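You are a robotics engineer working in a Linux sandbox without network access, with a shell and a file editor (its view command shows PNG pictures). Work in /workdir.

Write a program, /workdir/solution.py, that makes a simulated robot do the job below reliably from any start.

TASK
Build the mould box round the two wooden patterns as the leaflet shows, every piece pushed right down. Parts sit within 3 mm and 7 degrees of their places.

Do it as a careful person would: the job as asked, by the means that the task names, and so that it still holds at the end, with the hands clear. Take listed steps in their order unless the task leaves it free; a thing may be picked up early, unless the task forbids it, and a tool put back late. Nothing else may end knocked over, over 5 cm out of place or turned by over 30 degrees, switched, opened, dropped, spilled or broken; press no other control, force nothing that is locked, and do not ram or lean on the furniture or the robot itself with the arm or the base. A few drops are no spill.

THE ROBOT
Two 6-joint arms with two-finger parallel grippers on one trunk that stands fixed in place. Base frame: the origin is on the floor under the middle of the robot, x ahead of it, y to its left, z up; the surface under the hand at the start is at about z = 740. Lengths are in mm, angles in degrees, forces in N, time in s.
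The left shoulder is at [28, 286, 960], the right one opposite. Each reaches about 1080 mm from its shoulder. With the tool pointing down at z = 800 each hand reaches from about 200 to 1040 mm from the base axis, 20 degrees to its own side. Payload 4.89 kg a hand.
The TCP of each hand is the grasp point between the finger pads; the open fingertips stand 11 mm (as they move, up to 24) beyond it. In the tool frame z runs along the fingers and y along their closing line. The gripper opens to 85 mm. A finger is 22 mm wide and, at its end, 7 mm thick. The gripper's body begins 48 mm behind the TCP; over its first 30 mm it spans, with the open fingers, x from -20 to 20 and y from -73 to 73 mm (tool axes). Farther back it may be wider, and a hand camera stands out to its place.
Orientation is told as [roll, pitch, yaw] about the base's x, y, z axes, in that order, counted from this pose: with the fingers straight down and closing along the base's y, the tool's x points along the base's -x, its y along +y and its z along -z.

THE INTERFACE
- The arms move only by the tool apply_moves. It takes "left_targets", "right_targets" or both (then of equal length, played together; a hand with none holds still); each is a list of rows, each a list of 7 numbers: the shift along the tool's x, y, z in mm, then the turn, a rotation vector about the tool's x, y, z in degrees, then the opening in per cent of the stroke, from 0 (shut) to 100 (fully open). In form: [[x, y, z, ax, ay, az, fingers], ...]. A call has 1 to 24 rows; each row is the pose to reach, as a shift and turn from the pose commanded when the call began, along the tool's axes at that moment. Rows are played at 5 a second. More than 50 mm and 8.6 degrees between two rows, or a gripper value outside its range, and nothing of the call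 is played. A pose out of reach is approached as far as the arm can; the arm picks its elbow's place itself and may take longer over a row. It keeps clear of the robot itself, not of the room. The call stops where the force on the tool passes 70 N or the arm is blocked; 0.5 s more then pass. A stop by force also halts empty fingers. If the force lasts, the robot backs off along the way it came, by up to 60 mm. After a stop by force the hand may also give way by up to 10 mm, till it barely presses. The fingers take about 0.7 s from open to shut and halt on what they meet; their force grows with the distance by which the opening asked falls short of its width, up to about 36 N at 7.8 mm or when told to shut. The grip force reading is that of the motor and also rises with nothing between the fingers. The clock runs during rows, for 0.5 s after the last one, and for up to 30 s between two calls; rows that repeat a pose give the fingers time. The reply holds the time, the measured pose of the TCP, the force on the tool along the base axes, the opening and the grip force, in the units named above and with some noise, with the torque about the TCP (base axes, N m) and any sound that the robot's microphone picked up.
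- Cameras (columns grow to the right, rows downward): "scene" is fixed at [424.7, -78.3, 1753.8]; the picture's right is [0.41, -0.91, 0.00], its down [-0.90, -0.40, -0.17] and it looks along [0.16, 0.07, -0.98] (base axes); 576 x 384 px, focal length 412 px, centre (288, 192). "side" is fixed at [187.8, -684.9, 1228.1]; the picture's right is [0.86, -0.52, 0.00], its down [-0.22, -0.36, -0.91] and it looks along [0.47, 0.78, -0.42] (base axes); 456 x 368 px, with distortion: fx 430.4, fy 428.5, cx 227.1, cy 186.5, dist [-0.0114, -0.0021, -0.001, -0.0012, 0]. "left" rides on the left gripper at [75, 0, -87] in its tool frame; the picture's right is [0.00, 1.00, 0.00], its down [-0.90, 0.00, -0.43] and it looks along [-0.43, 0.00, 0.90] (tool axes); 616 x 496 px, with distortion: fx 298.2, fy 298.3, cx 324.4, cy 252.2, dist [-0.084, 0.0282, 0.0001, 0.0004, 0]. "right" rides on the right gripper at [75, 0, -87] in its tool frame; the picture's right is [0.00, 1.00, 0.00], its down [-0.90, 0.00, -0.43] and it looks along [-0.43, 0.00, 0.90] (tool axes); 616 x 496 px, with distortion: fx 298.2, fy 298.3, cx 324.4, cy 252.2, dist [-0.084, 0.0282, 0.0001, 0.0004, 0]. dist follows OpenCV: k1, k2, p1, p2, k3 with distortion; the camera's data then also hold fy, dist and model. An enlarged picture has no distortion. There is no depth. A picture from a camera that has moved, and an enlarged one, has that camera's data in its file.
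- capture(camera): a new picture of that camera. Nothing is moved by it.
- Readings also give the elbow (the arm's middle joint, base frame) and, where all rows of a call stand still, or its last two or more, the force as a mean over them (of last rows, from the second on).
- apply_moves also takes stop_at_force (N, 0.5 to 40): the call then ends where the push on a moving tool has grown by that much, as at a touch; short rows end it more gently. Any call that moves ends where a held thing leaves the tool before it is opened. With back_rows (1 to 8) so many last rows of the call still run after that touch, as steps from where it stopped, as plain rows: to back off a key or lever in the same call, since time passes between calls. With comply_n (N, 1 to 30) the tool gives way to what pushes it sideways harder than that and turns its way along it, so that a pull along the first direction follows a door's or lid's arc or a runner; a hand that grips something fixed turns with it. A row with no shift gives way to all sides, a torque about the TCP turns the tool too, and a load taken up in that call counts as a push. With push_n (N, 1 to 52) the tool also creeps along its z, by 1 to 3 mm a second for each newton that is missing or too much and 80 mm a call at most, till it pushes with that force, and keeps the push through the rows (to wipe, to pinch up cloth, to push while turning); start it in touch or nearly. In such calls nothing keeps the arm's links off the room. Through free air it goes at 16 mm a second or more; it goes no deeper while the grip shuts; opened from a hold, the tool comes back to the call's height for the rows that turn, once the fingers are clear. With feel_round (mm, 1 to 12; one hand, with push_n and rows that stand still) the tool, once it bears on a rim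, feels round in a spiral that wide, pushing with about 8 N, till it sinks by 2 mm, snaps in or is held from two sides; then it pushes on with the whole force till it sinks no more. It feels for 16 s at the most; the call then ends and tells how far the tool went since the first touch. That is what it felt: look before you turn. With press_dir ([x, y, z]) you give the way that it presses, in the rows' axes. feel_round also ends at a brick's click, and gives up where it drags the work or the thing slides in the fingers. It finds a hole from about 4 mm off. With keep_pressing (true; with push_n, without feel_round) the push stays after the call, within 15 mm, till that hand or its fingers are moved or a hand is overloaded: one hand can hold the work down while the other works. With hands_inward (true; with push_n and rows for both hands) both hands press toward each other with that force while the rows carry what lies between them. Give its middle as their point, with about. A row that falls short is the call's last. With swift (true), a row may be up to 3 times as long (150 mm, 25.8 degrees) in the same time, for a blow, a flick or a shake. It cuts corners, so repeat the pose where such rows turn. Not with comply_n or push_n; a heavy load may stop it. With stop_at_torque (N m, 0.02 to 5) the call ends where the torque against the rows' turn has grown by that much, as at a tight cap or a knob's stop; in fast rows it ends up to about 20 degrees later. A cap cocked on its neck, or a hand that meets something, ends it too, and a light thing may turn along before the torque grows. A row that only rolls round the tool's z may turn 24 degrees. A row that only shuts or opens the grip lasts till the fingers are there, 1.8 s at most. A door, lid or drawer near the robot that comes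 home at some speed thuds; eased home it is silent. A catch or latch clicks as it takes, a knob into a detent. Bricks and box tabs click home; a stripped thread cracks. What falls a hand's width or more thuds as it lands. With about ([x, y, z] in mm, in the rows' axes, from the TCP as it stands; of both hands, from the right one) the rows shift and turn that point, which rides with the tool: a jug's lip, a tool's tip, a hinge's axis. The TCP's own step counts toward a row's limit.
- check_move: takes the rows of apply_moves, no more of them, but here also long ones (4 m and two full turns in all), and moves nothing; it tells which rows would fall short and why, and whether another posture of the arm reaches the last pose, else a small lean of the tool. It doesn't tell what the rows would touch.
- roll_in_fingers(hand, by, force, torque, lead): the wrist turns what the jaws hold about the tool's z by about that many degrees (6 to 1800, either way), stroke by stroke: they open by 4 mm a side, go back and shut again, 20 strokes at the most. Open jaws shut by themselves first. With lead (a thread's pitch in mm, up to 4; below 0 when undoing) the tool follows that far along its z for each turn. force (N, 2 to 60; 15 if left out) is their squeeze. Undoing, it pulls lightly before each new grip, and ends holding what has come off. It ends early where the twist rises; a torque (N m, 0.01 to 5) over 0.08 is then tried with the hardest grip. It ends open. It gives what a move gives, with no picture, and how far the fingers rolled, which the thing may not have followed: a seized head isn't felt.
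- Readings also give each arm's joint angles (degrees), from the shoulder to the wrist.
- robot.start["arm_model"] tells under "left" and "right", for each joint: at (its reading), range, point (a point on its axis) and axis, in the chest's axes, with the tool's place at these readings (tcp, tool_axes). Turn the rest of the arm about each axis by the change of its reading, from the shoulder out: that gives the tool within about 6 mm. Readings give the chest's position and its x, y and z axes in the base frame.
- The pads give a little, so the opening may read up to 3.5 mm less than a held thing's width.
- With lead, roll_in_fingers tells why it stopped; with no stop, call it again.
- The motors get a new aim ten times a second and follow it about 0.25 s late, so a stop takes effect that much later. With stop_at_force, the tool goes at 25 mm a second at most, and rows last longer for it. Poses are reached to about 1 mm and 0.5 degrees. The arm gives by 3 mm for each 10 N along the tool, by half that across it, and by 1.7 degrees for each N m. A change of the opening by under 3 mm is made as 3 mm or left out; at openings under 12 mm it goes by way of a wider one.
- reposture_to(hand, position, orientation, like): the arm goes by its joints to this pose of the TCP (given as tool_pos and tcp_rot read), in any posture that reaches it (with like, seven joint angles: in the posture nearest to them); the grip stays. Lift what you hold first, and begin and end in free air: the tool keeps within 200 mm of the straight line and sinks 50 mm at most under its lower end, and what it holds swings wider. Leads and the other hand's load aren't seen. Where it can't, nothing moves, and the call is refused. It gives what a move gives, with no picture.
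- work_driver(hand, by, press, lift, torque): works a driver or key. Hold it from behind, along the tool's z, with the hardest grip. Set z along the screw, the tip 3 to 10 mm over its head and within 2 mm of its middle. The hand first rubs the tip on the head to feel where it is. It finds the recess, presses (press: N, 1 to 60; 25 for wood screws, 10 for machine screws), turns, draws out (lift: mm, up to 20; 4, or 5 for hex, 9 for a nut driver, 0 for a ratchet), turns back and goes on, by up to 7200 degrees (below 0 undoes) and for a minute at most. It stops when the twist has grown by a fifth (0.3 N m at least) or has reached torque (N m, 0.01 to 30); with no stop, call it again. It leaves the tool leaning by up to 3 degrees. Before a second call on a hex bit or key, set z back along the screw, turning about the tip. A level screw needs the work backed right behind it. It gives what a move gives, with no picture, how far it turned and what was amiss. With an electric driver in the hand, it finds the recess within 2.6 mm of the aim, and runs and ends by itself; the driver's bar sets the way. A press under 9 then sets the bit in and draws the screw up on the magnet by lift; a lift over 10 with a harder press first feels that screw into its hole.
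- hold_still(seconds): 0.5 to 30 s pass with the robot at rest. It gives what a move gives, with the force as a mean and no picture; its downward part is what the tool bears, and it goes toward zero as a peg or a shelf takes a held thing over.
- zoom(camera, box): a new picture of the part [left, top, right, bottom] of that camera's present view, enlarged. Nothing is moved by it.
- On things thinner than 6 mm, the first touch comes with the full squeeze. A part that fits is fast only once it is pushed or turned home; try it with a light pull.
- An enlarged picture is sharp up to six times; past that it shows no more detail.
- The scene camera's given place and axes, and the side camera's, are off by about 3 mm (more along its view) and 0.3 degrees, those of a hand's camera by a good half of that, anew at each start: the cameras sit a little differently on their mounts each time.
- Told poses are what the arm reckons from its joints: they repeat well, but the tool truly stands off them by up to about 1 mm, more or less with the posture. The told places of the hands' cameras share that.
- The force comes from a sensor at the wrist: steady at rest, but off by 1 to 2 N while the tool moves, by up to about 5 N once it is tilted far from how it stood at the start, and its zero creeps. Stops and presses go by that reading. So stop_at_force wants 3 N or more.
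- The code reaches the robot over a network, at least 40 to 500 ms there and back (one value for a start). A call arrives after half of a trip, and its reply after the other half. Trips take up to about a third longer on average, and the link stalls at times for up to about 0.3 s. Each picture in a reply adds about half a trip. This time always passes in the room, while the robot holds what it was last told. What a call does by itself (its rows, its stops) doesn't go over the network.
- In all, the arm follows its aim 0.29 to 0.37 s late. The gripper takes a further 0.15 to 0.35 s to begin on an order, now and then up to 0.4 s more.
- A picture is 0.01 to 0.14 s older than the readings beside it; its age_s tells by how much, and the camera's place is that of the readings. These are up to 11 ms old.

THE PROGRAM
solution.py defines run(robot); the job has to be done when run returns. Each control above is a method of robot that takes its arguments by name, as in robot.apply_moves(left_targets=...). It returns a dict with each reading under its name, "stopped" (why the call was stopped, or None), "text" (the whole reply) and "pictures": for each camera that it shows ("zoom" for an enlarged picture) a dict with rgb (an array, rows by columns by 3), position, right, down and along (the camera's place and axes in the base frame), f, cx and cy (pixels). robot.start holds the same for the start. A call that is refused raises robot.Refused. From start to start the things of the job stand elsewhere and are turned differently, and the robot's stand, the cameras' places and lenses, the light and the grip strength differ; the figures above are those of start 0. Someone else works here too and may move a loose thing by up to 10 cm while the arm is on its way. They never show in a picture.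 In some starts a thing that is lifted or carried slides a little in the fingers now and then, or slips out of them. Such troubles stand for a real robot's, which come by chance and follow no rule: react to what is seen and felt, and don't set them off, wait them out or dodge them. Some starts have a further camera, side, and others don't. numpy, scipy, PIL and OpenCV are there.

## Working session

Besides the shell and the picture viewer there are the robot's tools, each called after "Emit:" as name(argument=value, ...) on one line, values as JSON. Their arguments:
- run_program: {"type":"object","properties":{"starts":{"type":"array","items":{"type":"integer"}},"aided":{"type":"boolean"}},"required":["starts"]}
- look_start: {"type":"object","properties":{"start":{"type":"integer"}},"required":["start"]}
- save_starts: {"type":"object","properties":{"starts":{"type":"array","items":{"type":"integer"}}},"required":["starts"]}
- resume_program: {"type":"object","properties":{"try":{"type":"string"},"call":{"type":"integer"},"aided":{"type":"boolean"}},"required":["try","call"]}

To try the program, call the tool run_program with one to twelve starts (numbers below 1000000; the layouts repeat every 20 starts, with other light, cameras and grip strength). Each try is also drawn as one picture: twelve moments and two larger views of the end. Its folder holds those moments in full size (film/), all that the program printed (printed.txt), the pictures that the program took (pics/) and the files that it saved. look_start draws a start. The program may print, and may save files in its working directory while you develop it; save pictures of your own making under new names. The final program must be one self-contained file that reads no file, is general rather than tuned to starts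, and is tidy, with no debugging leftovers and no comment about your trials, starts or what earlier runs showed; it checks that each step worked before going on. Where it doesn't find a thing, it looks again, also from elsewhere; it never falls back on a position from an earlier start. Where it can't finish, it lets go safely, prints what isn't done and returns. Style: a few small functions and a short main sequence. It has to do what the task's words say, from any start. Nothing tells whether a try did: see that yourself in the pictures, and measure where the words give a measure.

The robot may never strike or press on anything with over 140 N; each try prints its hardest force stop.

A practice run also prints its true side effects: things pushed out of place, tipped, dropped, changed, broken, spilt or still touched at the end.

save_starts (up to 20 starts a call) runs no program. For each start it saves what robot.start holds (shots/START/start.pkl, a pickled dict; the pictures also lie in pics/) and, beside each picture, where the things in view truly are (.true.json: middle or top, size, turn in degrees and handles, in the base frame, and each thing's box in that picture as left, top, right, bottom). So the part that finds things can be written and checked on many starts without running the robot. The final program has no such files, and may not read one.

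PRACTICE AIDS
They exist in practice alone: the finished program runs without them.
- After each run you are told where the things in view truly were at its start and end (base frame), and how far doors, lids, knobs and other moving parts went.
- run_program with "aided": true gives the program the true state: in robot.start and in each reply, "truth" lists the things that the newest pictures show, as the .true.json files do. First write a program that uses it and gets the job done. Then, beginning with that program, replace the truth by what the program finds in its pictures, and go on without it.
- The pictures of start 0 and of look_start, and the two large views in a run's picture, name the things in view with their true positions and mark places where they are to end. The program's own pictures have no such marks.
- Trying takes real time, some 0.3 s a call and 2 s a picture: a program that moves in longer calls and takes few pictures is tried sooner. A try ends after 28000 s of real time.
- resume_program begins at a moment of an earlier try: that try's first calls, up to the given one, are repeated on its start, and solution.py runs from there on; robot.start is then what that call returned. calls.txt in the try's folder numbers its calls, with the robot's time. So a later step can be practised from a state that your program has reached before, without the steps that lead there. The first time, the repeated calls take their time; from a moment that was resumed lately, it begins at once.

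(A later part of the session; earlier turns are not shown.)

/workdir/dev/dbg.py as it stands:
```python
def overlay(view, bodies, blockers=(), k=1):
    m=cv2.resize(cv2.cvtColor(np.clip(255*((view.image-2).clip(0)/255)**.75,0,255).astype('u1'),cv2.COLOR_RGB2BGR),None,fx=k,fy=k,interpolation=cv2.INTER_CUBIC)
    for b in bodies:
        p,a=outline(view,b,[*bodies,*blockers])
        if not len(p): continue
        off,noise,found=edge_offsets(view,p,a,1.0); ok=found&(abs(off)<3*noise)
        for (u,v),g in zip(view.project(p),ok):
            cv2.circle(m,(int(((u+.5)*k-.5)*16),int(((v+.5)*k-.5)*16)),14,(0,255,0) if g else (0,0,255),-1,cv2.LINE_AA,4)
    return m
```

View /tmp/m.jpg

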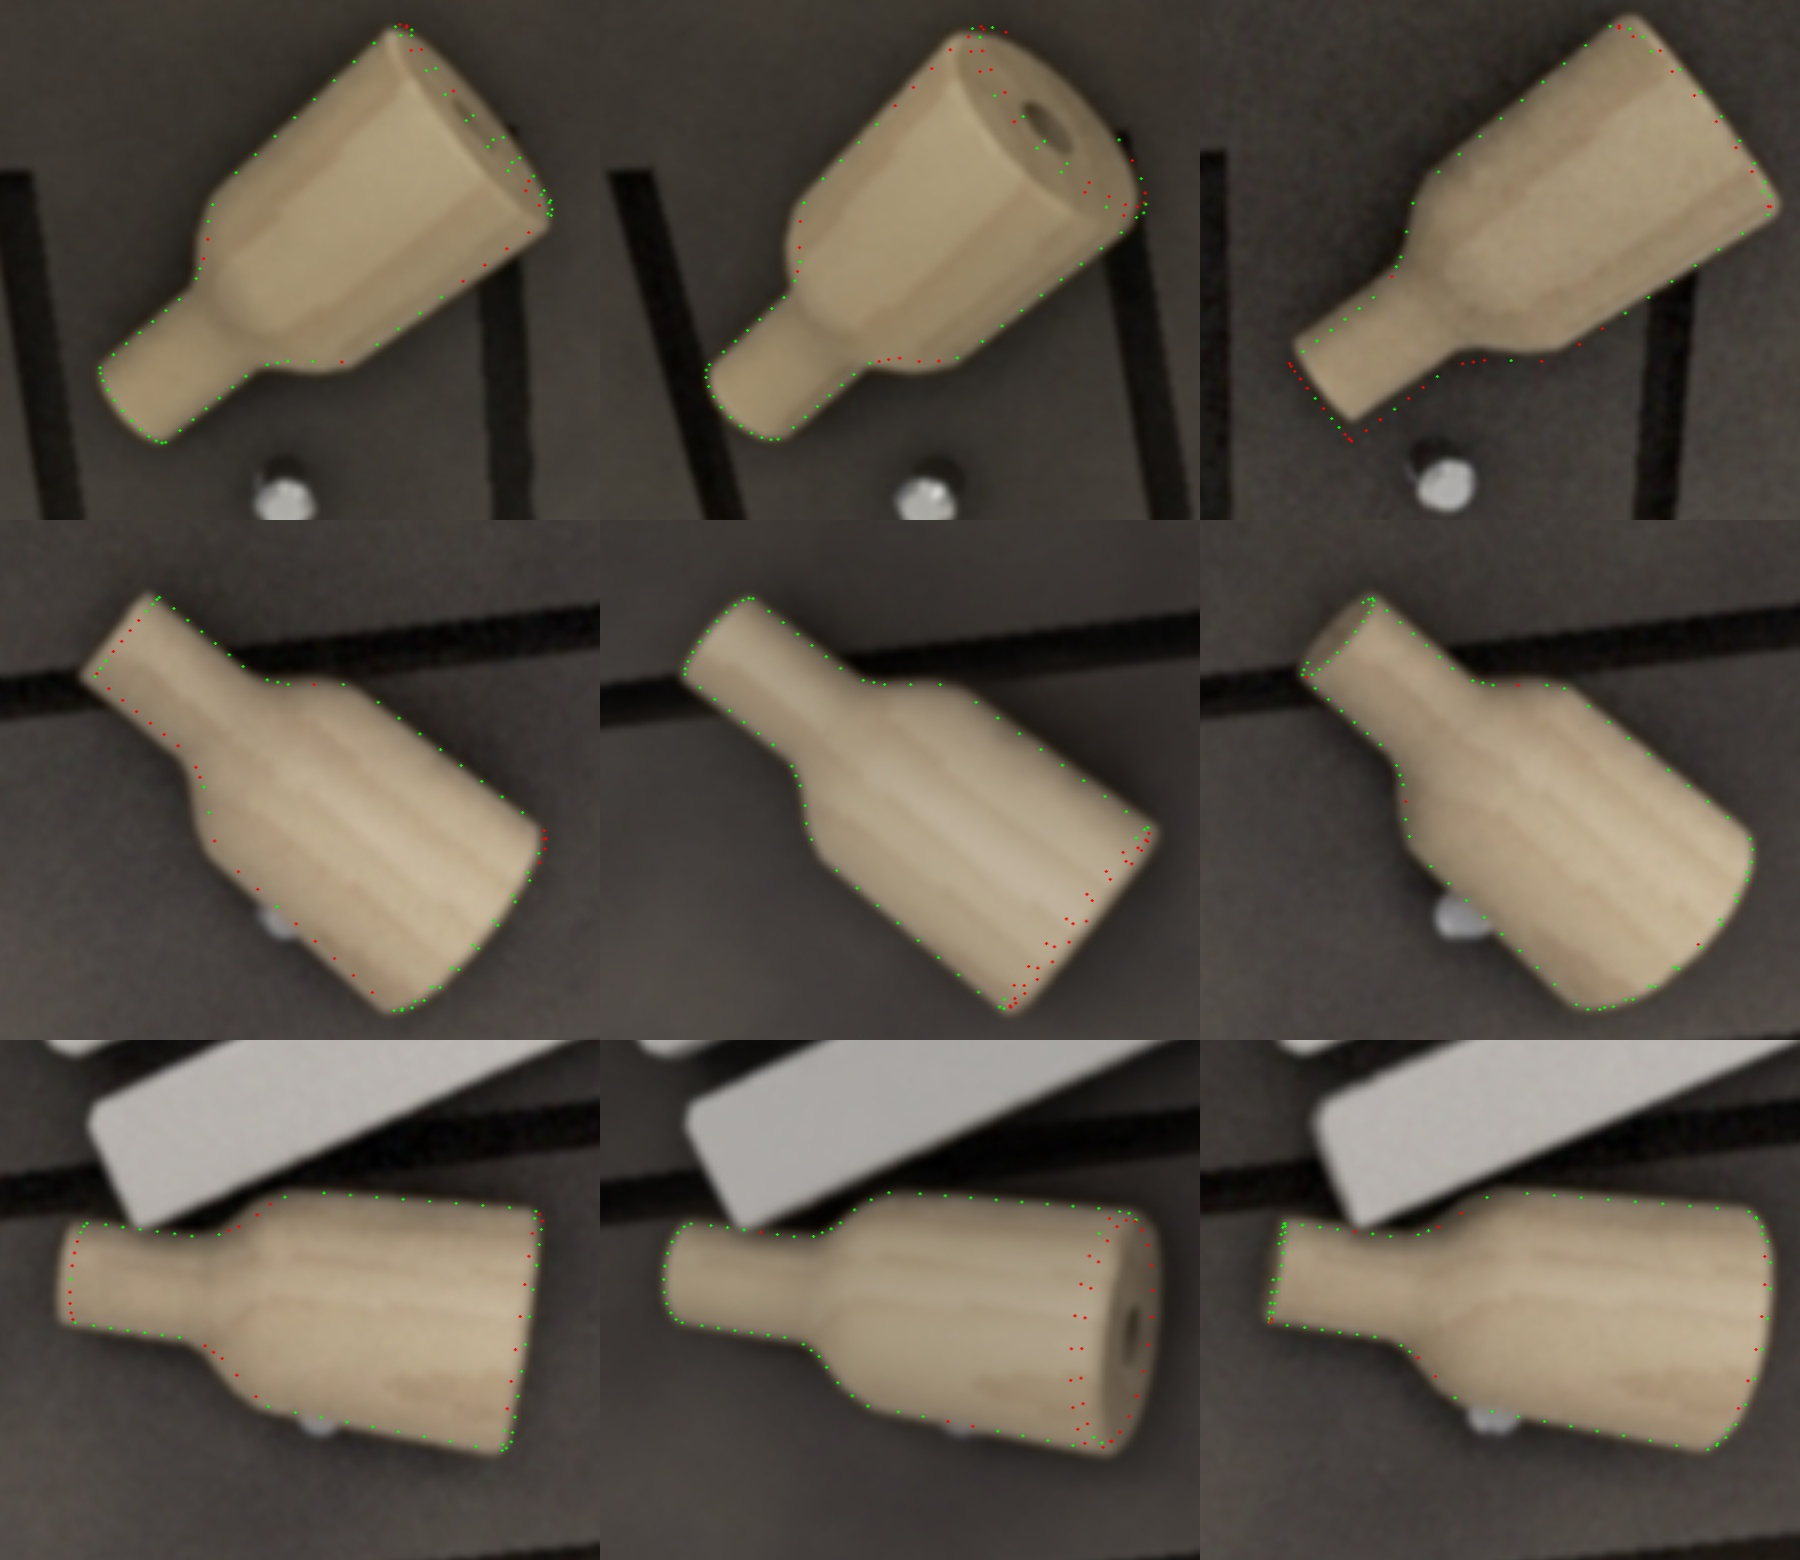

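Emit:
run_program(starts=[112,113,114,115,116,117,118,119,120,121,122,123], aided=true)

```text
start 112: the program crashed; ended at 238 s after 142 calls; force stops 0; side effects: none; picture: runs/024_start112/film.png
truly, at the start (base frame, mm): mould box base middle [486.0, 8.0, 758.0], turned 85.0 degrees; bottle pattern middle [530.0, 162.0, 770.0], turned -50.0 degrees; skittle pattern middle [535.0, 286.0, 770.0], turned 23.0 degrees; long wall middle [639.0, 283.0, 785.0], turned -117.0 degrees; long wall middle [681.0, 261.0, 785.0], turned -117.0 degrees; cross wall middle [599.0, -136.0, 781.0], turned -5.0 degrees; cross wall middle [595.0, -182.0, 781.0], turned -5.0 degrees; cross wall middle [591.0, -228.0, 781.0], turned -5.0 degrees; hold-down bar middle [450.0, 233.0, 751.0], turned 86.0 degrees; corner lock middle [697.0, -157.0, 751.0], turned -154.0 degrees; corner lock middle [692.0, -275.0, 751.0], turned 137.0 degrees; corner lock middle [711.0, 82.0, 751.0], turned 123.0 degrees; corner lock middle [567.0, -305.0, 751.0], turned 1.0 degrees; long wall rack middle [660.0, 272.0, 751.0], turned -117.0 degrees; cross wall rack middle [595.0, -182.0, 751.0], turned -95.0 degrees; leaflet middle [878.0, 117.0, 873.0], turned -95.0 degrees
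truly, at the end (base frame, mm): mould box base middle [486.0, 8.0, 758.0], turned 85.0 degrees; bottle pattern middle [488.0, 38.0, 796.0], turned -54.0 degrees; skittle pattern middle [521.0, 6.0, 780.0], turned 133.0 degrees; long wall middle [639.0, 283.0, 785.0], turned -117.0 degrees; long wall middle [681.0, 261.0, 785.0], turned -117.0 degrees; cross wall middle [599.0, -136.0, 781.0], turned -5.0 degrees; cross wall middle [595.0, -182.0, 781.0], turned -5.0 degrees; cross wall middle [591.0, -228.0, 781.0], turned -5.0 degrees; hold-down bar middle [450.0, 233.0, 751.0], turned 86.0 degrees; corner lock middle [697.0, -157.0, 751.0], turned -154.0 degrees; corner lock middle [692.0, -275.0, 751.0], turned 137.0 degrees; corner lock middle [711.0, 82.0, 751.0], turned 123.0 degrees; corner lock middle [567.0, -305.0, 751.0], turned 1.0 degrees
Trying again, as the skittle is not in the fingers.
Trying again, as the skittle is not in the fingers.
Trying again, as the skittle is out of reach.
Trying again, as the skittle is out of reach.
Trying again, as the skittle is out of reach.
Trying again, as the skittle is out of reach.
Stopped, as the skittle could not be put in. Not built in: skittle, long wall, long wall, cross wall, cross wall, cross wall, bar, lock, lock, lock, lock
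Traceback (most recent call last):
  File "solution.py", line 1237, in run
    _run2(robot); raise SystemError('practice harness')
                  ^^^^^^^^^^^^^^^^^^^^^^^^^^^^^^^^^^^^^
SystemError: practice harness

start 113: the program crashed; ended at 884 s after 380 calls; force stops 0; side effects: none; picture: runs/024_start113/film.png
truly, at the start (base frame, mm): mould box base middle [554.0, 52.0, 758.0], turned 138.0 degrees; bottle pattern middle [348.0, 126.0, 770.0], turned -60.0 degrees; skittle pattern middle [331.0, 317.0, 770.0], turned 87.0 degrees; long wall middle [506.0, 334.0, 785.0], turned -104.0 degrees; long wall middle [553.0, 323.0, 785.0], turned -104.0 degrees; cross wall middle [618.0, -128.0, 781.0], turned -8.0 degrees; cross wall middle [612.0, -174.0, 781.0], turned -8.0 degrees; cross wall middle [606.0, -219.0, 781.0], turned -8.0 degrees; hold-down bar middle [322.0, 47.0, 751.0], turned 12.0 degrees; corner lock middle [517.0, -214.0, 751.0], turned 124.0 degrees; corner lock middle [286.0, -21.0, 751.0], turned 166.0 degrees; corner lock middle [328.0, -224.0, 751.0], turned 83.0 degrees; corner lock middle [378.0, -121.0, 751.0], turned -14.0 degrees; long wall rack middle [529.0, 328.0, 751.0], turned -104.0 degrees; cross wall rack middle [612.0, -174.0, 751.0], turned -98.0 degrees; leaflet middle [824.0, -14.0, 873.0], turned -91.0 degrees
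truly, at the end (base frame, mm): mould box base middle [554.0, 52.0, 758.0], turned 138.0 degrees; bottle pattern middle [532.0, 72.0, 796.0], turned -78.0 degrees; skittle pattern middle [576.0, 32.0, 796.0], turned 3.0 degrees; long wall middle [529.0, 288.0, 800.0], turned -92.0 degrees; long wall middle [555.0, 322.0, 785.0], turned -104.0 degrees; cross wall middle [618.0, -128.0, 781.0], turned -8.0 degrees; cross wall middle [612.0, -174.0, 781.0], turned -8.0 degrees; cross wall middle [606.0, -219.0, 781.0], turned -8.0 degrees; hold-down bar middle [322.0, 47.0, 751.0], turned 12.0 degrees; corner lock middle [517.0, -214.0, 751.0], turned 124.0 degrees; corner lock middle [286.0, -21.0, 751.0], turned 166.0 degrees; corner lock middle [328.0, -224.0, 751.0], turned 83.0 degrees; corner lock middle [378.0, -121.0, 751.0], turned -14.0 degrees; long wall rack middle [529.0, 328.0, 751.0], turned -104.0 degrees
Trying again, as the bottle is not in the fingers.
Trying again, as the skittle is not in the fingers.
Trying again, as the long wall is not in the fingers.
Trying again, as the long wall is no longer there.
Trying again, as the long wall is no longer there.
Trying again, as the long wall is no longer there.
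Trying again, as the long wall is no longer there.
Trying again, as the long wall is no longer there.
Stopped, as the long wall could not be put in. Not built in: long wall, long wall, cross wall, cross wall, cross wall, bar, lock, lock, lock, lock
Traceback (most recent call last):
  File "solution.py", line 1237, in run
    _run2(robot); raise SystemError('practice harness')
                  ^^^^^^^^^^^^^^^^^^^^^^^^^^^^^^^^^^^^^
SystemError: practice harness

start 114: the program crashed; ended at 1836 s after 854 calls; force stops 0; side effects: none; picture: runs/024_start114/film.png
truly, at the start (base frame, mm): mould box base middle [481.0, -3.0, 758.0], turned 89.0 degrees; bottle pattern middle [475.0, 208.0, 770.0], turned -178.0 degrees; skittle pattern middle [461.0, 385.0, 770.0], turned 58.0 degrees; long wall middle [568.0, 212.0, 785.0], turned -76.0 degrees; long wall middle [614.0, 223.0, 785.0], turned -76.0 degrees; cross wall middle [463.0, -169.0, 781.0], turned -20.0 degrees; cross wall middle [447.0, -212.0, 781.0], turned -20.0 degrees; cross wall middle [432.0, -255.0, 781.0], turned -20.0 degrees; hold-down bar middle [348.0, 209.0, 751.0], turned -132.0 degrees; corner lock middle [618.0, 19.0, 751.0], turned -97.0 degrees; corner lock middle [486.0, -378.0, 751.0], turned -30.0 degrees; corner lock middle [604.0, -70.0, 751.0], turned 177.0 degrees; corner lock middle [624.0, -217.0, 751.0], turned 2.0 degrees; long wall rack middle [591.0, 217.0, 751.0], turned -76.0 degrees; cross wall rack middle [447.0, -212.0, 751.0], turned -110.0 degrees; leaflet middle [785.0, -17.0, 873.0], turned -97.0 degrees
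truly, at the end (base frame, mm): mould box base middle [481.0, -3.0, 758.0], turned 89.0 degrees; bottle pattern middle [482.0, 26.0, 796.0], turned 164.0 degrees; skittle pattern middle [104.0, 176.0, 60.0], turned -26.0 degrees; long wall middle [568.0, 212.0, 785.0], turned -76.0 degrees; long wall middle [614.0, 223.0, 785.0], turned -76.0 degrees; cross wall middle [463.0, -169.0, 781.0], turned -20.0 degrees; cross wall middle [447.0, -212.0, 781.0], turned -20.0 degrees; cross wall middle [432.0, -255.0, 781.0], turned -20.0 degrees; hold-down bar middle [348.0, 209.0, 751.0], turned -132.0 degrees; corner lock middle [618.0, 19.0, 751.0], turned -97.0 degrees; corner lock middle [486.0, -378.0, 751.0], turned -30.0 degrees; corner lock middle [604.0, -70.0, 751.0], turned 177.0 degrees; corner lock middle [624.0, -217.0, 751.0], turned 2.0 degrees
Trying again, as the skittle is not in the fingers.
Trying again, as the skittle is no longer there.
Trying again, as the skittle is no longer there.
Stopped, as harness: not found. Not built in: skittle, long wall, long wall, cross wall, cross wall, cross wall, bar, lock, lock, lock, lock
Traceback (most recent call last):
  File "solution.py", line 1237, in run
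    _run2(robot); raise SystemError('practice harness')
                  ^^^^^^^^^^^^^^^^^^^^^^^^^^^^^^^^^^^^^
SystemError: practice harness

start 115: the program crashed; ended at 3002 s after 1683 calls; force stops 0; side effects: none; picture: runs/024_start115/film.png
truly, at the start (base frame, mm): mould box base middle [608.0, -16.0, 758.0], turned -61.0 degrees; bottle pattern middle [484.0, 162.0, 770.0], turned 23.0 degrees; skittle pattern middle [402.0, 244.0, 770.0], turned -157.0 degrees; long wall middle [569.0, 258.0, 785.0], turned -103.0 degrees; long wall middle [615.0, 247.0, 785.0], turned -103.0 degrees; cross wall middle [634.0, -191.0, 781.0], turned -2.0 degrees; cross wall middle [632.0, -237.0, 781.0], turned -2.0 degrees; cross wall middle [631.0, -283.0, 781.0], turned -2.0 degrees; hold-down bar middle [471.0, 310.0, 751.0], turned -88.0 degrees; corner lock middle [378.0, -171.0, 751.0], turned 149.0 degrees; corner lock middle [516.0, -258.0, 751.0], turned -123.0 degrees; corner lock middle [516.0, -204.0, 751.0], turned -71.0 degrees; corner lock middle [644.0, -375.0, 751.0], turned 138.0 degrees; long wall rack middle [592.0, 253.0, 751.0], turned -103.0 degrees; cross wall rack middle [632.0, -237.0, 751.0], turned -92.0 degrees; leaflet middle [880.0, 12.0, 873.0], turned -84.0 degrees
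truly, at the end (base frame, mm): mould box base middle [608.0, -16.0, 758.0], turned -61.0 degrees; bottle pattern middle [594.0, 10.0, 796.0], turned 16.0 degrees; skittle pattern middle [622.0, -42.0, 796.0], turned 164.0 degrees; long wall middle [579.0, -32.0, 797.0], turned -62.0 degrees; long wall middle [640.0, 1.0, 797.0], turned -61.0 degrees; cross wall middle [736.0, -95.0, 760.0], turned -132.0 degrees; cross wall middle [632.0, -237.0, 781.0], turned -2.0 degrees; cross wall middle [631.0, -283.0, 781.0], turned -2.0 degrees; hold-down bar middle [471.0, 310.0, 751.0], turned -88.0 degrees; corner lock middle [380.0, -172.0, 751.0], turned 149.0 degrees; corner lock middle [516.0, -258.0, 751.0], turned -123.0 degrees; corner lock middle [516.0, -204.0, 751.0], turned -71.0 degrees; corner lock middle [644.0, -375.0, 751.0], turned 138.0 degrees
Trying again, as the bottle is not in the fingers.
Trying again, as the bottle is no longer there.
Trying again, as the bottle is no longer there.
Trying again, as the bottle is no longer there.
Trying again, as the skittle is not in the fingers.
Trying again, as the skittle is no longer there.
Trying again, as the skittle is no longer there.
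Trying again, as the long wall is not in the fingers.
Trying again, as the long wall is not in the fingers.
Trying again, as the long wall cannot be turned upright.
Trying again, as the long wall cannot be turned upright.
Trying again, as the cross wall is not in the fingers.
Trying again, as the cross wall is out of reach.
Trying again, as the cross wall is out of reach.
Trying again, as the cross wall is out of reach.
Trying again, as the cross wall is out of reach.
Trying again, as the cross wall is out of reach.
Stopped, as the cross wall could not be put in. Not built in: cross wall, cross wall, cross wall, bar, lock, lock, lock, lock
Traceback (most recent call last):
  File "solution.py", line 1237, in run
    _run2(robot); raise SystemError('practice harness')
                  ^^^^^^^^^^^^^^^^^^^^^^^^^^^^^^^^^^^^^
SystemError: practice harness

start 116: the program crashed; ended at 1121 s after 726 calls; force stops 0; side effects: none; picture: runs/024_start116/film.png
truly, at the start (base frame, mm): mould box base middle [735.0, 62.0, 758.0], turned 95.0 degrees; bottle pattern middle [583.0, 153.0, 770.0], turned -40.0 degrees; skittle pattern middle [493.0, 162.0, 770.0], turned -10.0 degrees; long wall middle [635.0, 284.0, 785.0], turned -56.0 degrees; long wall middle [675.0, 311.0, 785.0], turned -56.0 degrees; cross wall middle [666.0, -173.0, 781.0], turned -25.0 degrees; cross wall middle [647.0, -214.0, 781.0], turned -25.0 degrees; cross wall middle [627.0, -256.0, 781.0], turned -25.0 degrees; hold-down bar middle [569.0, -38.0, 751.0], turned -112.0 degrees; corner lock middle [804.0, -196.0, 751.0], turned 153.0 degrees; corner lock middle [553.0, 90.0, 751.0], turned -122.0 degrees; corner lock middle [478.0, -69.0, 751.0], turned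 -122.0 degrees; corner lock middle [803.0, -295.0, 751.0], turned -135.0 degrees; cross wall rack middle [647.0, -214.0, 751.0], turned -115.0 degrees; long wall rack middle [655.0, 297.0, 751.0], turned -56.0 degrees
truly, at the end (base frame, mm): mould box base middle [735.0, 62.0, 758.0], turned 95.0 degrees; bottle pattern middle [733.0, 92.0, 796.0], turned -28.0 degrees; skittle pattern middle [738.0, 32.0, 796.0], turned -23.0 degrees; long wall middle [703.0, 59.0, 797.0], turned -85.0 degrees; long wall middle [769.0, 65.0, 797.0], turned -85.0 degrees; cross wall middle [731.0, 122.0, 801.0], turned -174.0 degrees; cross wall middle [741.0, 2.0, 801.0], turned 6.0 degrees; cross wall middle [736.0, 62.0, 801.0], turned 5.0 degrees; hold-down bar middle [736.0, 62.0, 837.0], turned -85.0 degrees; corner lock middle [776.0, -17.0, 778.0], turned -85.0 degrees; corner lock middle [698.0, 118.0, 836.0], turned -85.0 degrees; corner lock middle [775.0, 6.0, 835.0], turned -175.0 degrees; corner lock middle [764.0, 125.0, 835.0], turned 5.0 degrees
Trying again, as the cross wall is not in the fingers.
Trying again, as the cross wall is not in the fingers.
Trying again, as the bar is not in the fingers.
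Trying again, as the lock is not in the fingers.
Trying again, as the seat of the lock is out of reach.
Trying again, as the lock is not in the fingers.
Trying again, as the lock is not in the fingers.
Stopped, as harness done. Not built in: lock
Traceback (most recent call last):
  File "solution.py", line 1237, in run
    _run2(robot); raise SystemError('practice harness')
                  ^^^^^^^^^^^^^^^^^^^^^^^^^^^^^^^^^^^^^
SystemError: practice harness

start 117: the program crashed; ended at 681 s after 441 calls; force stops 0; side effects: none; picture: runs/024_start117/film.png
truly, at the start (base frame, mm): mould box base middle [607.0, -22.0, 758.0], turned 92.0 degrees; bottle pattern middle [351.0, 173.0, 770.0], turned 139.0 degrees; skittle pattern middle [481.0, 187.0, 770.0], turned -137.0 degrees; long wall middle [593.0, 263.0, 785.0], turned -80.0 degrees; long wall middle [640.0, 272.0, 785.0], turned -80.0 degrees; cross wall middle [560.0, -224.0, 781.0], turned -15.0 degrees; cross wall middle [548.0, -268.0, 781.0], turned -15.0 degrees; cross wall middle [536.0, -313.0, 781.0], turned -15.0 degrees; hold-down bar middle [316.0, 299.0, 751.0], turned 75.0 degrees; corner lock middle [484.0, -168.0, 751.0], turned 123.0 degrees; corner lock middle [393.0, -127.0, 751.0], turned -104.0 degrees; corner lock middle [477.0, -23.0, 751.0], turned 70.0 degrees; corner lock middle [647.0, -220.0, 751.0], turned 88.0 degrees; cross wall rack middle [548.0, -268.0, 751.0], turned -105.0 degrees; long wall rack middle [616.0, 268.0, 751.0], turned -80.0 degrees; leaflet middle [824.0, -29.0, 873.0], turned -80.0 degrees
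truly, at the end (base frame, mm): mould box base middle [607.0, -22.0, 758.0], turned 92.0 degrees; bottle pattern middle [607.0, 8.0, 796.0], turned -130.0 degrees; skittle pattern middle [608.0, -53.0, 796.0], turned -58.0 degrees; long wall middle [641.0, -22.0, 797.0], turned -89.0 degrees; long wall middle [632.0, 212.0, 801.0], turned -82.0 degrees; cross wall middle [560.0, -224.0, 781.0], turned -15.0 degrees; cross wall middle [548.0, -268.0, 781.0], turned -15.0 degrees; cross wall middle [536.0, -313.0, 781.0], turned -15.0 degrees; hold-down bar middle [316.0, 299.0, 751.0], turned 75.0 degrees; corner lock middle [484.0, -168.0, 751.0], turned 123.0 degrees; corner lock middle [393.0, -127.0, 751.0], turned -104.0 degrees; corner lock middle [477.0, -23.0, 751.0], turned 70.0 degrees; corner lock middle [647.0, -220.0, 751.0], turned 88.0 degrees
Trying again, as the bottle is not in the fingers.
Trying again, as the skittle is not in the fingers.
Trying again, as the long wall is not in the fingers.
Trying again, as the long wall is not in the fingers.
Trying again, as the long wall is not in the fingers.
Trying again, as the long wall is not in the fingers.
Trying again, as the long wall is not in the fingers.
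Trying again, as the long wall is not in the fingers.
Trying again, as the long wall is not in the fingers.
Stopped, as the long wall could not be put in. Not built in: long wall, cross wall, cross wall, cross wall, bar, lock, lock, lock, lock
Traceback (most recent call last):
  File "solution.py", line 1237, in run
    _run2(robot); raise SystemError('practice harness')
                  ^^^^^^^^^^^^^^^^^^^^^^^^^^^^^^^^^^^^^
SystemError: practice harness

start 118: the program crashed; ended at 940 s after 611 calls; force stops 0; side effects: none; picture: runs/024_start118/film.png
truly, at the start (base frame, mm): mould box base middle [516.0, -11.0, 758.0], turned 179.0 degrees; bottle pattern middle [346.0, 112.0, 770.0], turned 98.0 degrees; skittle pattern middle [323.0, 202.0, 770.0], turned 113.0 degrees; long wall middle [560.0, 205.0, 785.0], turned -91.0 degrees; long wall middle [608.0, 204.0, 785.0], turned -91.0 degrees; cross wall middle [536.0, -272.0, 781.0], turned 25.0 degrees; cross wall middle [556.0, -314.0, 781.0], turned 25.0 degrees; cross wall middle [576.0, -355.0, 781.0], turned 25.0 degrees; hold-down bar middle [302.0, -46.0, 751.0], turned -98.0 degrees; corner lock middle [453.0, -281.0, 751.0], turned -75.0 degrees; corner lock middle [363.0, -11.0, 751.0], turned 95.0 degrees; corner lock middle [426.0, -384.0, 751.0], turned 39.0 degrees; corner lock middle [493.0, -156.0, 751.0], turned 171.0 degrees; long wall rack middle [584.0, 204.0, 751.0], turned -91.0 degrees; cross wall rack middle [556.0, -314.0, 751.0], turned -65.0 degrees; leaflet middle [793.0, -36.0, 873.0], turned -90.0 degrees
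truly, at the end (base frame, mm): mould box base middle [516.0, -11.0, 758.0], turned 179.0 degrees; bottle pattern middle [486.0, -10.0, 796.0], turned 91.0 degrees; skittle pattern middle [545.0, -12.0, 796.0], turned 75.0 degrees; long wall middle [516.0, 22.0, 797.0], turned -1.0 degrees; long wall middle [515.0, -43.0, 797.0], turned 179.0 degrees; cross wall middle [535.0, -271.0, 781.0], turned 25.0 degrees; cross wall middle [550.0, -275.0, 797.0], turned 30.0 degrees; cross wall middle [516.0, -11.0, 801.0], turned 89.0 degrees; hold-down bar middle [302.0, -46.0, 751.0], turned -98.0 degrees; corner lock middle [453.0, -281.0, 751.0], turned -75.0 degrees; corner lock middle [363.0, -11.0, 751.0], turned 95.0 degrees; corner lock middle [426.0, -384.0, 751.0], turned 39.0 degrees; corner lock middle [493.0, -156.0, 751.0], turned 171.0 degrees; cross wall rack middle [556.0, -314.0, 751.0], turned -65.0 degrees
Trying again, as the skittle is not in the fingers.
Trying again, as the long wall is not in the fingers.
Trying again, as the long wall is not in the fingers.
Trying again, as the long wall is no longer there.
Trying again, as the long wall is not in the fingers.
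Trying again, as the long wall cannot be turned upright.
Trying again, as the long wall cannot be turned upright.
Trying again, as the cross wall is not in the fingers.
Stopped, as harness: not found. Not built in: cross wall, cross wall, bar, lock, lock, lock, lock
Traceback (most recent call last):
  File "solution.py", line 1237, in run
    _run2(robot); raise SystemError('practice harness')
                  ^^^^^^^^^^^^^^^^^^^^^^^^^^^^^^^^^^^^^
SystemError: practice harness

start 119: the program crashed; ended at 1362 s after 755 calls; force stops 0; side effects: none; picture: runs/024_start119/film.png
truly, at the start (base frame, mm): mould box base middle [720.0, 21.0, 758.0], turned 179.0 degrees; bottle pattern middle [572.0, 244.0, 770.0], turned 22.0 degrees; skittle pattern middle [575.0, 382.0, 770.0], turned -11.0 degrees; long wall middle [745.0, 321.0, 785.0], turned -82.0 degrees; long wall middle [793.0, 328.0, 785.0], turned -82.0 degrees; cross wall middle [742.0, -145.0, 781.0], turned -3.0 degrees; cross wall middle [740.0, -191.0, 781.0], turned -3.0 degrees; cross wall middle [737.0, -237.0, 781.0], turned -3.0 degrees; hold-down bar middle [719.0, 192.0, 751.0], turned 160.0 degrees; corner lock middle [757.0, -315.0, 751.0], turned -133.0 degrees; corner lock middle [609.0, -153.0, 751.0], turned -63.0 degrees; corner lock middle [558.0, -126.0, 751.0], turned 118.0 degrees; corner lock middle [538.0, 16.0, 751.0], turned -104.0 degrees; cross wall rack middle [740.0, -191.0, 751.0], turned -93.0 degrees; long wall rack middle [769.0, 325.0, 751.0], turned -82.0 degrees
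truly, at the end (base frame, mm): mould box base middle [721.0, 21.0, 758.0], turned 179.0 degrees; bottle pattern middle [692.0, 22.0, 796.0], turned -13.0 degrees; skittle pattern middle [751.0, 21.0, 796.0], turned 17.0 degrees; long wall middle [722.0, 54.0, 797.0], turned -1.0 degrees; long wall middle [720.0, -12.0, 800.0], turned -1.0 degrees; cross wall middle [742.0, -145.0, 781.0], turned -3.0 degrees; cross wall middle [740.0, -191.0, 781.0], turned -3.0 degrees; cross wall middle [737.0, -237.0, 781.0], turned -3.0 degrees; hold-down bar middle [718.0, 191.0, 751.0], turned 160.0 degrees; corner lock middle [757.0, -315.0, 751.0], turned -133.0 degrees; corner lock middle [609.0, -153.0, 751.0], turned -63.0 degrees; corner lock middle [558.0, -126.0, 751.0], turned 118.0 degrees; corner lock middle [538.0, 16.0, 751.0], turned -104.0 degrees; cross wall rack middle [740.0, -191.0, 751.0], turned -93.0 degrees; leaflet middle [1014.0, 77.0, 873.0], turned -97.0 degrees; long wall rack middle [769.0, 325.0, 751.0], turned -82.0 degrees
Trying again, as the bottle is not in the fingers.
Trying again, as the skittle is not in the fingers.
Trying again, as the skittle is no longer there.
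Trying again, as the skittle is no longer there.
Trying again, as the skittle is no longer there.
Trying again, as the skittle is no longer there.
Trying again, as the long wall is not in the fingers.
Trying again, as the long wall is out of reach.
Trying again, as the long wall is not in the fingers.
Trying again, as the right hand fell short.
Trying again, as the right hand fell short.
Trying again, as the right hand fell short.
Trying again, as the right hand fell short.
Stopped, as the long wall could not be put in. Not built in: long wall, cross wall, cross wall, cross wall, bar, lock, lock, lock, lock
The hands are not clear, as the right hand fell short.
Traceback (most recent call last):
  File "solution.py", line 1237, in run
    _run2(robot); raise SystemError('practice harness')
                  ^^^^^^^^^^^^^^^^^^^^^^^^^^^^^^^^^^^^^
SystemError: practice harness

start 120: the program crashed; ended at 671 s after 391 calls; force stops 0; side effects: none; picture: runs/024_start120/film.png
truly, at the start (base frame, mm): mould box base middle [640.0, 27.0, 758.0], turned -84.0 degrees; bottle pattern middle [468.0, 259.0, 770.0], turned -3.0 degrees; skittle pattern middle [570.0, 216.0, 770.0], turned -24.0 degrees; long wall middle [661.0, 267.0, 785.0], turned -60.0 degrees; long wall middle [703.0, 290.0, 785.0], turned -60.0 degrees; cross wall middle [660.0, -202.0, 781.0], turned 35.0 degrees; cross wall middle [687.0, -240.0, 781.0], turned 35.0 degrees; cross wall middle [713.0, -278.0, 781.0], turned 35.0 degrees; hold-down bar middle [449.0, 121.0, 751.0], turned 25.0 degrees; corner lock middle [516.0, -76.0, 751.0], turned 41.0 degrees; corner lock middle [557.0, -171.0, 751.0], turned 24.0 degrees; corner lock middle [488.0, 3.0, 751.0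], turned -56.0 degrees; corner lock middle [478.0, -223.0, 751.0], turned -82.0 degrees; long wall rack middle [682.0, 278.0, 751.0], turned -60.0 degrees; cross wall rack middle [687.0, -240.0, 751.0], turned -55.0 degrees; leaflet middle [929.0, -18.0, 873.0], turned -91.0 degrees
truly, at the end (base frame, mm): mould box base middle [640.0, 27.0, 758.0], turned -84.0 degrees; bottle pattern middle [637.0, 57.0, 796.0], turned 165.0 degrees; skittle pattern middle [644.0, -3.0, 796.0], turned -8.0 degrees; long wall middle [659.0, 265.0, 785.0], turned -60.0 degrees; long wall middle [689.0, 233.0, 800.0], turned -63.0 degrees; cross wall middle [660.0, -202.0, 781.0], turned 35.0 degrees; cross wall middle [687.0, -240.0, 781.0], turned 35.0 degrees; cross wall middle [713.0, -278.0, 781.0], turned 35.0 degrees; hold-down bar middle [449.0, 121.0, 751.0], turned 25.0 degrees; corner lock middle [516.0, -76.0, 751.0], turned 41.0 degrees; corner lock middle [557.0, -171.0, 751.0], turned 24.0 degrees; corner lock middle [488.0, 3.0, 751.0], turned -56.0 degrees; corner lock middle [478.0, -223.0, 751.0], turned -82.0 degrees
Trying again, as the bottle is not in the fingers.
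Trying again, as the skittle is not in the fingers.
Trying again, as the long wall is not in the fingers.
Trying again, as the fingers met something by the long wall.
Trying again, as the long wall is not in the fingers.
Trying again, as the fingers met something by the long wall.
Trying again, as the fingers met something by the long wall.
Trying again, as the fingers met something by the long wall.
Stopped, as the long wall could not be put in. Not built in: long wall, long wall, cross wall, cross wall, cross wall, bar, lock, lock, lock, lock
Traceback (most recent call last):
  File "solution.py", line 1237, in run
    _run2(robot); raise SystemError('practice harness')
                  ^^^^^^^^^^^^^^^^^^^^^^^^^^^^^^^^^^^^^
SystemError: practice harness

start 121: the program crashed; ended at 507 s after 343 calls; force stops 0; side effects: none; picture: runs/024_start121/film.png
truly, at the start (base frame, mm): mould box base middle [543.0, 18.0, 758.0], turned 5.0 degrees; bottle pattern middle [316.0, 109.0, 770.0], turned -19.0 degrees; skittle pattern middle [376.0, 231.0, 770.0], turned -117.0 degrees; long wall middle [498.0, 258.0, 785.0], turned -105.0 degrees; long wall middle [544.0, 245.0, 785.0], turned -105.0 degrees; cross wall middle [455.0, -131.0, 781.0], turned -28.0 degrees; cross wall middle [433.0, -171.0, 781.0], turned -28.0 degrees; cross wall middle [412.0, -212.0, 781.0], turned -28.0 degrees; hold-down bar middle [317.0, -48.0, 751.0], turned -180.0 degrees; corner lock middle [565.0, -330.0, 751.0], turned 146.0 degrees; corner lock middle [452.0, -307.0, 751.0], turned -132.0 degrees; corner lock middle [563.0, -129.0, 751.0], turned -102.0 degrees; corner lock middle [358.0, -350.0, 751.0], turned -119.0 degrees; long wall rack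 middle [521.0, 252.0, 751.0], turned -105.0 degrees; leaflet middle [808.0, 28.0, 873.0], turned -84.0 degrees; cross wall rack middle [433.0, -171.0, 751.0], turned -118.0 degrees
truly, at the end (base frame, mm): mould box base middle [543.0, 18.0, 758.0], turned 5.0 degrees; bottle pattern middle [573.0, 20.0, 796.0], turned -33.0 degrees; skittle pattern middle [513.0, 16.0, 796.0], turned -127.0 degrees; long wall middle [546.0, -14.0, 797.0], turned 5.0 degrees; long wall middle [540.0, 50.0, 797.0], turned 5.0 degrees; cross wall middle [453.0, -133.0, 781.0], turned -28.0 degrees; cross wall middle [512.0, -76.0, 762.0], turned 5.0 degrees; cross wall middle [412.0, -212.0, 781.0], turned -28.0 degrees; hold-down bar middle [317.0, -48.0, 751.0], turned -180.0 degrees; corner lock middle [565.0, -330.0, 751.0], turned 146.0 degrees; corner lock middle [452.0, -307.0, 751.0], turned -132.0 degrees; corner lock middle [563.0, -129.0, 751.0], turned -102.0 degrees; corner lock middle [358.0, -350.0, 751.0], turned -119.0 degrees
Trying again, as the long wall is not in the fingers.
Trying again, as the long wall is no longer there.
Trying again, as the long wall is not in the fingers.
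Trying again, as the cross wall is not in the fingers.
Trying again, as the cross wall is out of reach.
Trying again, as the cross wall is out of reach.
Trying again, as the cross wall is out of reach.
Trying again, as the cross wall is out of reach.
Trying again, as the cross wall is out of reach.
Stopped, as the cross wall could not be put in. Not built in: cross wall, cross wall, cross wall, bar, lock, lock, lock, lock
Traceback (most recent call last):
  File "solution.py", line 1237, in run
    _run2(robot); raise SystemError('practice harness')
                  ^^^^^^^^^^^^^^^^^^^^^^^^^^^^^^^^^^^^^
SystemError: practice harness

start 122: the program crashed; ended at 868 s after 510 calls; force stops 0; side effects: none; picture: runs/024_start122/film.png
truly, at the start (base frame, mm): mould box base middle [485.0, 66.0, 758.0], turned 87.0 degrees; bottle pattern middle [272.0, 252.0, 770.0], turned -49.0 degrees; skittle pattern middle [293.0, 374.0, 770.0], turned -78.0 degrees; long wall middle [416.0, 341.0, 785.0], turned -70.0 degrees; long wall middle [461.0, 358.0, 785.0], turned -70.0 degrees; cross wall middle [412.0, -169.0, 781.0], turned -1.0 degrees; cross wall middle [411.0, -215.0, 781.0], turned -1.0 degrees; cross wall middle [411.0, -261.0, 781.0], turned -1.0 degrees; hold-down bar middle [462.0, -91.0, 751.0], turned -179.0 degrees; corner lock middle [492.0, -144.0, 751.0], turned 3.0 degrees; corner lock middle [281.0, 33.0, 751.0], turned 62.0 degrees; corner lock middle [267.0, -117.0, 751.0], turned -85.0 degrees; corner lock middle [606.0, -163.0, 751.0], turned 165.0 degrees; cross wall rack middle [411.0, -215.0, 751.0], turned -91.0 degrees; folding rule middle [818.0, -393.0, 757.0], turned -81.0 degrees; leaflet middle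 [738.0, 110.0, 873.0], turned -85.0 degrees
truly, at the end (base frame, mm): mould box base middle [485.0, 64.0, 758.0], turned 87.0 degrees; bottle pattern middle [486.0, 94.0, 796.0], turned -49.0 degrees; skittle pattern middle [483.0, 34.0, 796.0], turned -108.0 degrees; long wall middle [452.0, 66.0, 797.0], turned -93.0 degrees; long wall middle [518.0, 62.0, 797.0], turned -93.0 degrees; cross wall middle [432.0, -136.0, 760.0], turned 3.0 degrees; cross wall middle [411.0, -215.0, 781.0], turned -1.0 degrees; cross wall middle [411.0, -260.0, 781.0], turned -1.0 degrees; hold-down bar middle [462.0, -91.0, 751.0], turned -179.0 degrees; corner lock middle [513.0, -177.0, 751.0], turned 48.0 degrees; corner lock middle [281.0, 33.0, 751.0], turned 62.0 degrees; corner lock middle [267.0, -117.0, 751.0], turned -85.0 degrees; corner lock middle [606.0, -163.0, 751.0], turned 165.0 degrees; cross wall rack middle [411.0, -215.0, 751.0], turned -91.0 degrees; leaflet middle [738.0, 110.0, 873.0], turned -85.0 degrees
Trying again, as the skittle is not in the fingers.
Trying again, as the long wall is not in the fingers.
Trying again, as the long wall is no longer there.
Trying again, as the long wall is not in the fingers.
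Trying again, as the long wall is not right down.
Trying again, as the long wall is not right down.
Trying again, as the cross wall is not in the fingers.
Trying again, as the cross wall is not in the fingers.
Trying again, as the cross wall is no longer there.
Trying again, as the left hand fell short.
Trying again, as the left hand fell short.
Trying again, as the left hand fell short.
Stopped, as the cross wall could not be put in. Not built in: cross wall, cross wall, cross wall, bar, lock, lock, lock, lock
The hands are not clear, as the left hand fell short.
Traceback (most recent call last):
  File "solution.py", line 1237, in run
    _run2(robot); raise SystemError('practice harness')
                  ^^^^^^^^^^^^^^^^^^^^^^^^^^^^^^^^^^^^^
SystemError: practice harness

start 123: the program crashed; ended at 812 s after 486 calls; force stops 0; side effects: none; picture: runs/024_start123/film.png
truly, at the start (base frame, mm): mould box base middle [554.0, 129.0, 758.0], turned -87.0 degrees; bottle pattern middle [351.0, 241.0, 770.0], turned -179.0 degrees; skittle pattern middle [341.0, 321.0, 770.0], turned -7.0 degrees; long wall middle [489.0, 365.0, 785.0], turned -95.0 degrees; long wall middle [537.0, 360.0, 785.0], turned -95.0 degrees; cross wall middle [553.0, -99.0, 781.0], turned 23.0 degrees; cross wall middle [571.0, -141.0, 781.0], turned 23.0 degrees; cross wall middle [589.0, -183.0, 781.0], turned 23.0 degrees; hold-down bar middle [375.0, 100.0, 751.0], turned 25.0 degrees; corner lock middle [457.0, -230.0, 751.0], turned 0.0 degrees; corner lock middle [542.0, -17.0, 751.0], turned -142.0 degrees; corner lock middle [474.0, -137.0, 751.0], turned -83.0 degrees; corner lock middle [677.0, -196.0, 751.0], turned -91.0 degrees; long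 wall rack middle [513.0, 362.0, 751.0], turned -95.0 degrees; leaflet middle [820.0, 102.0, 873.0], turned -87.0 degrees; cross wall rack middle [571.0, -141.0, 751.0], turned -67.0 degrees
truly, at the end (base frame, mm): mould box base middle [554.0, 129.0, 758.0], turned -87.0 degrees; bottle pattern middle [553.0, 159.0, 796.0], turned -161.0 degrees; skittle pattern middle [556.0, 99.0, 796.0], turned -132.0 degrees; long wall middle [587.0, 131.0, 797.0], turned -87.0 degrees; long wall middle [522.0, 127.0, 797.0], turned -86.0 degrees; cross wall middle [510.0, -76.0, 758.0], turned 37.0 degrees; cross wall middle [555.0, 129.0, 801.0], turned 3.0 degrees; cross wall middle [589.0, -184.0, 781.0], turned 23.0 degrees; hold-down bar middle [375.0, 100.0, 751.0], turned 25.0 degrees; corner lock middle [457.0, -230.0, 751.0], turned 0.0 degrees; corner lock middle [543.0, -17.0, 751.0], turned -142.0 degrees; corner lock middle [468.0, -141.0, 751.0], turned -76.0 degrees; corner lock middle [677.0, -196.0, 751.0], turned -91.0 degrees; long wall rack middle [516.0, 362.0, 751.0], turned -96.0 degrees
Trying again, as the skittle is not in the fingers.
Trying again, as the long wall is not in the fingers.
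Trying again, as the long wall is not in the fingers.
Trying again, as the cross wall is not in the fingers.
Trying again, as the cross wall is not in the fingers.
Trying again, as the cross wall is no longer there.
Trying again, as the cross wall is no longer there.
Trying again, as the cross wall is no longer there.
Trying again, as the cross wall is no longer there.
Trying again, as the cross wall is no longer there.
Stopped, as the cross wall could not be put in. Not built in: cross wall, cross wall, bar, lock, lock, lock, lock
Traceback (most recent call last):
  File "solution.py", line 1237, in run
    _run2(robot); raise SystemError('practice harness')
                  ^^^^^^^^^^^^^^^^^^^^^^^^^^^^^^^^^^^^^
SystemError: practice harness
```

```bash
cd /workdir && ls && ls dev runs | head -100 && wc -l dev/vision.py dev/main.py && cat build.sh
```

```text
build.sh
dev
falls
mont.py
pics
runs
shots
solution.py
start0
dev:
basic.py
cfg.py
dbg.py
drop.py
hooks.py
lg.sh
load.py
main.py
main_v1.py
main_v2.py
meas.py
sum.py
t_col.py
t_fall.py
t_fall0.py
t_find.py
t_mask.py
truth.py
vision.py
vision_v1.py
vision_v2.py

runs:
002_start0
003_start0
005_start0
006_start0
007_start0
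008_start0
008_start5
009_start0
009_start1
009_start2
009_start3
009_start4
009_start5
009_start6
009_start7
009_start8
009_start9
011_start0
012_start0
013_start0
013_start1
014_start0
015_start0
015_start3
016_start3
017_start1
017_start2
017_start3
017_start4
017_start5
017_start6
018_start4
019_start10
019_start11
019_start12
019_start13
019_start14
019_start15
019_start16
019_start2
019_start4
019_start7
019_start8
019_start9
020_start14
020_start17
020_start18
020_start19
021_start20
021_start21
021_start22
021_start23
021_start24
021_start25
021_start26
021_start27
021_start28
021_start29
021_start30
021_start38
022_start100
022_start101
022_start102
022_start103
022_start104
022_start105
022_start106
022_start107
022_start108
022_start109
022_start110
022_start111
023_start31
024_start112
024_start113
024_start114
  534 dev/vision.py
  554 dev/main.py
 1088 total
#!/bin/bash
# build.sh [extra files]: development build with hooks; build.sh final: the clean program
cd /workdir
if [ "$1" = final ]; then cat dev/vision.py dev/main.py > solution.py; else cat dev/vision.py dev/main.py dev/dbg.py dev/hooks.py "$@" > solution.py; fi
python3 -c "import solution" && wc -l solution.py; rm -f log.txt
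```

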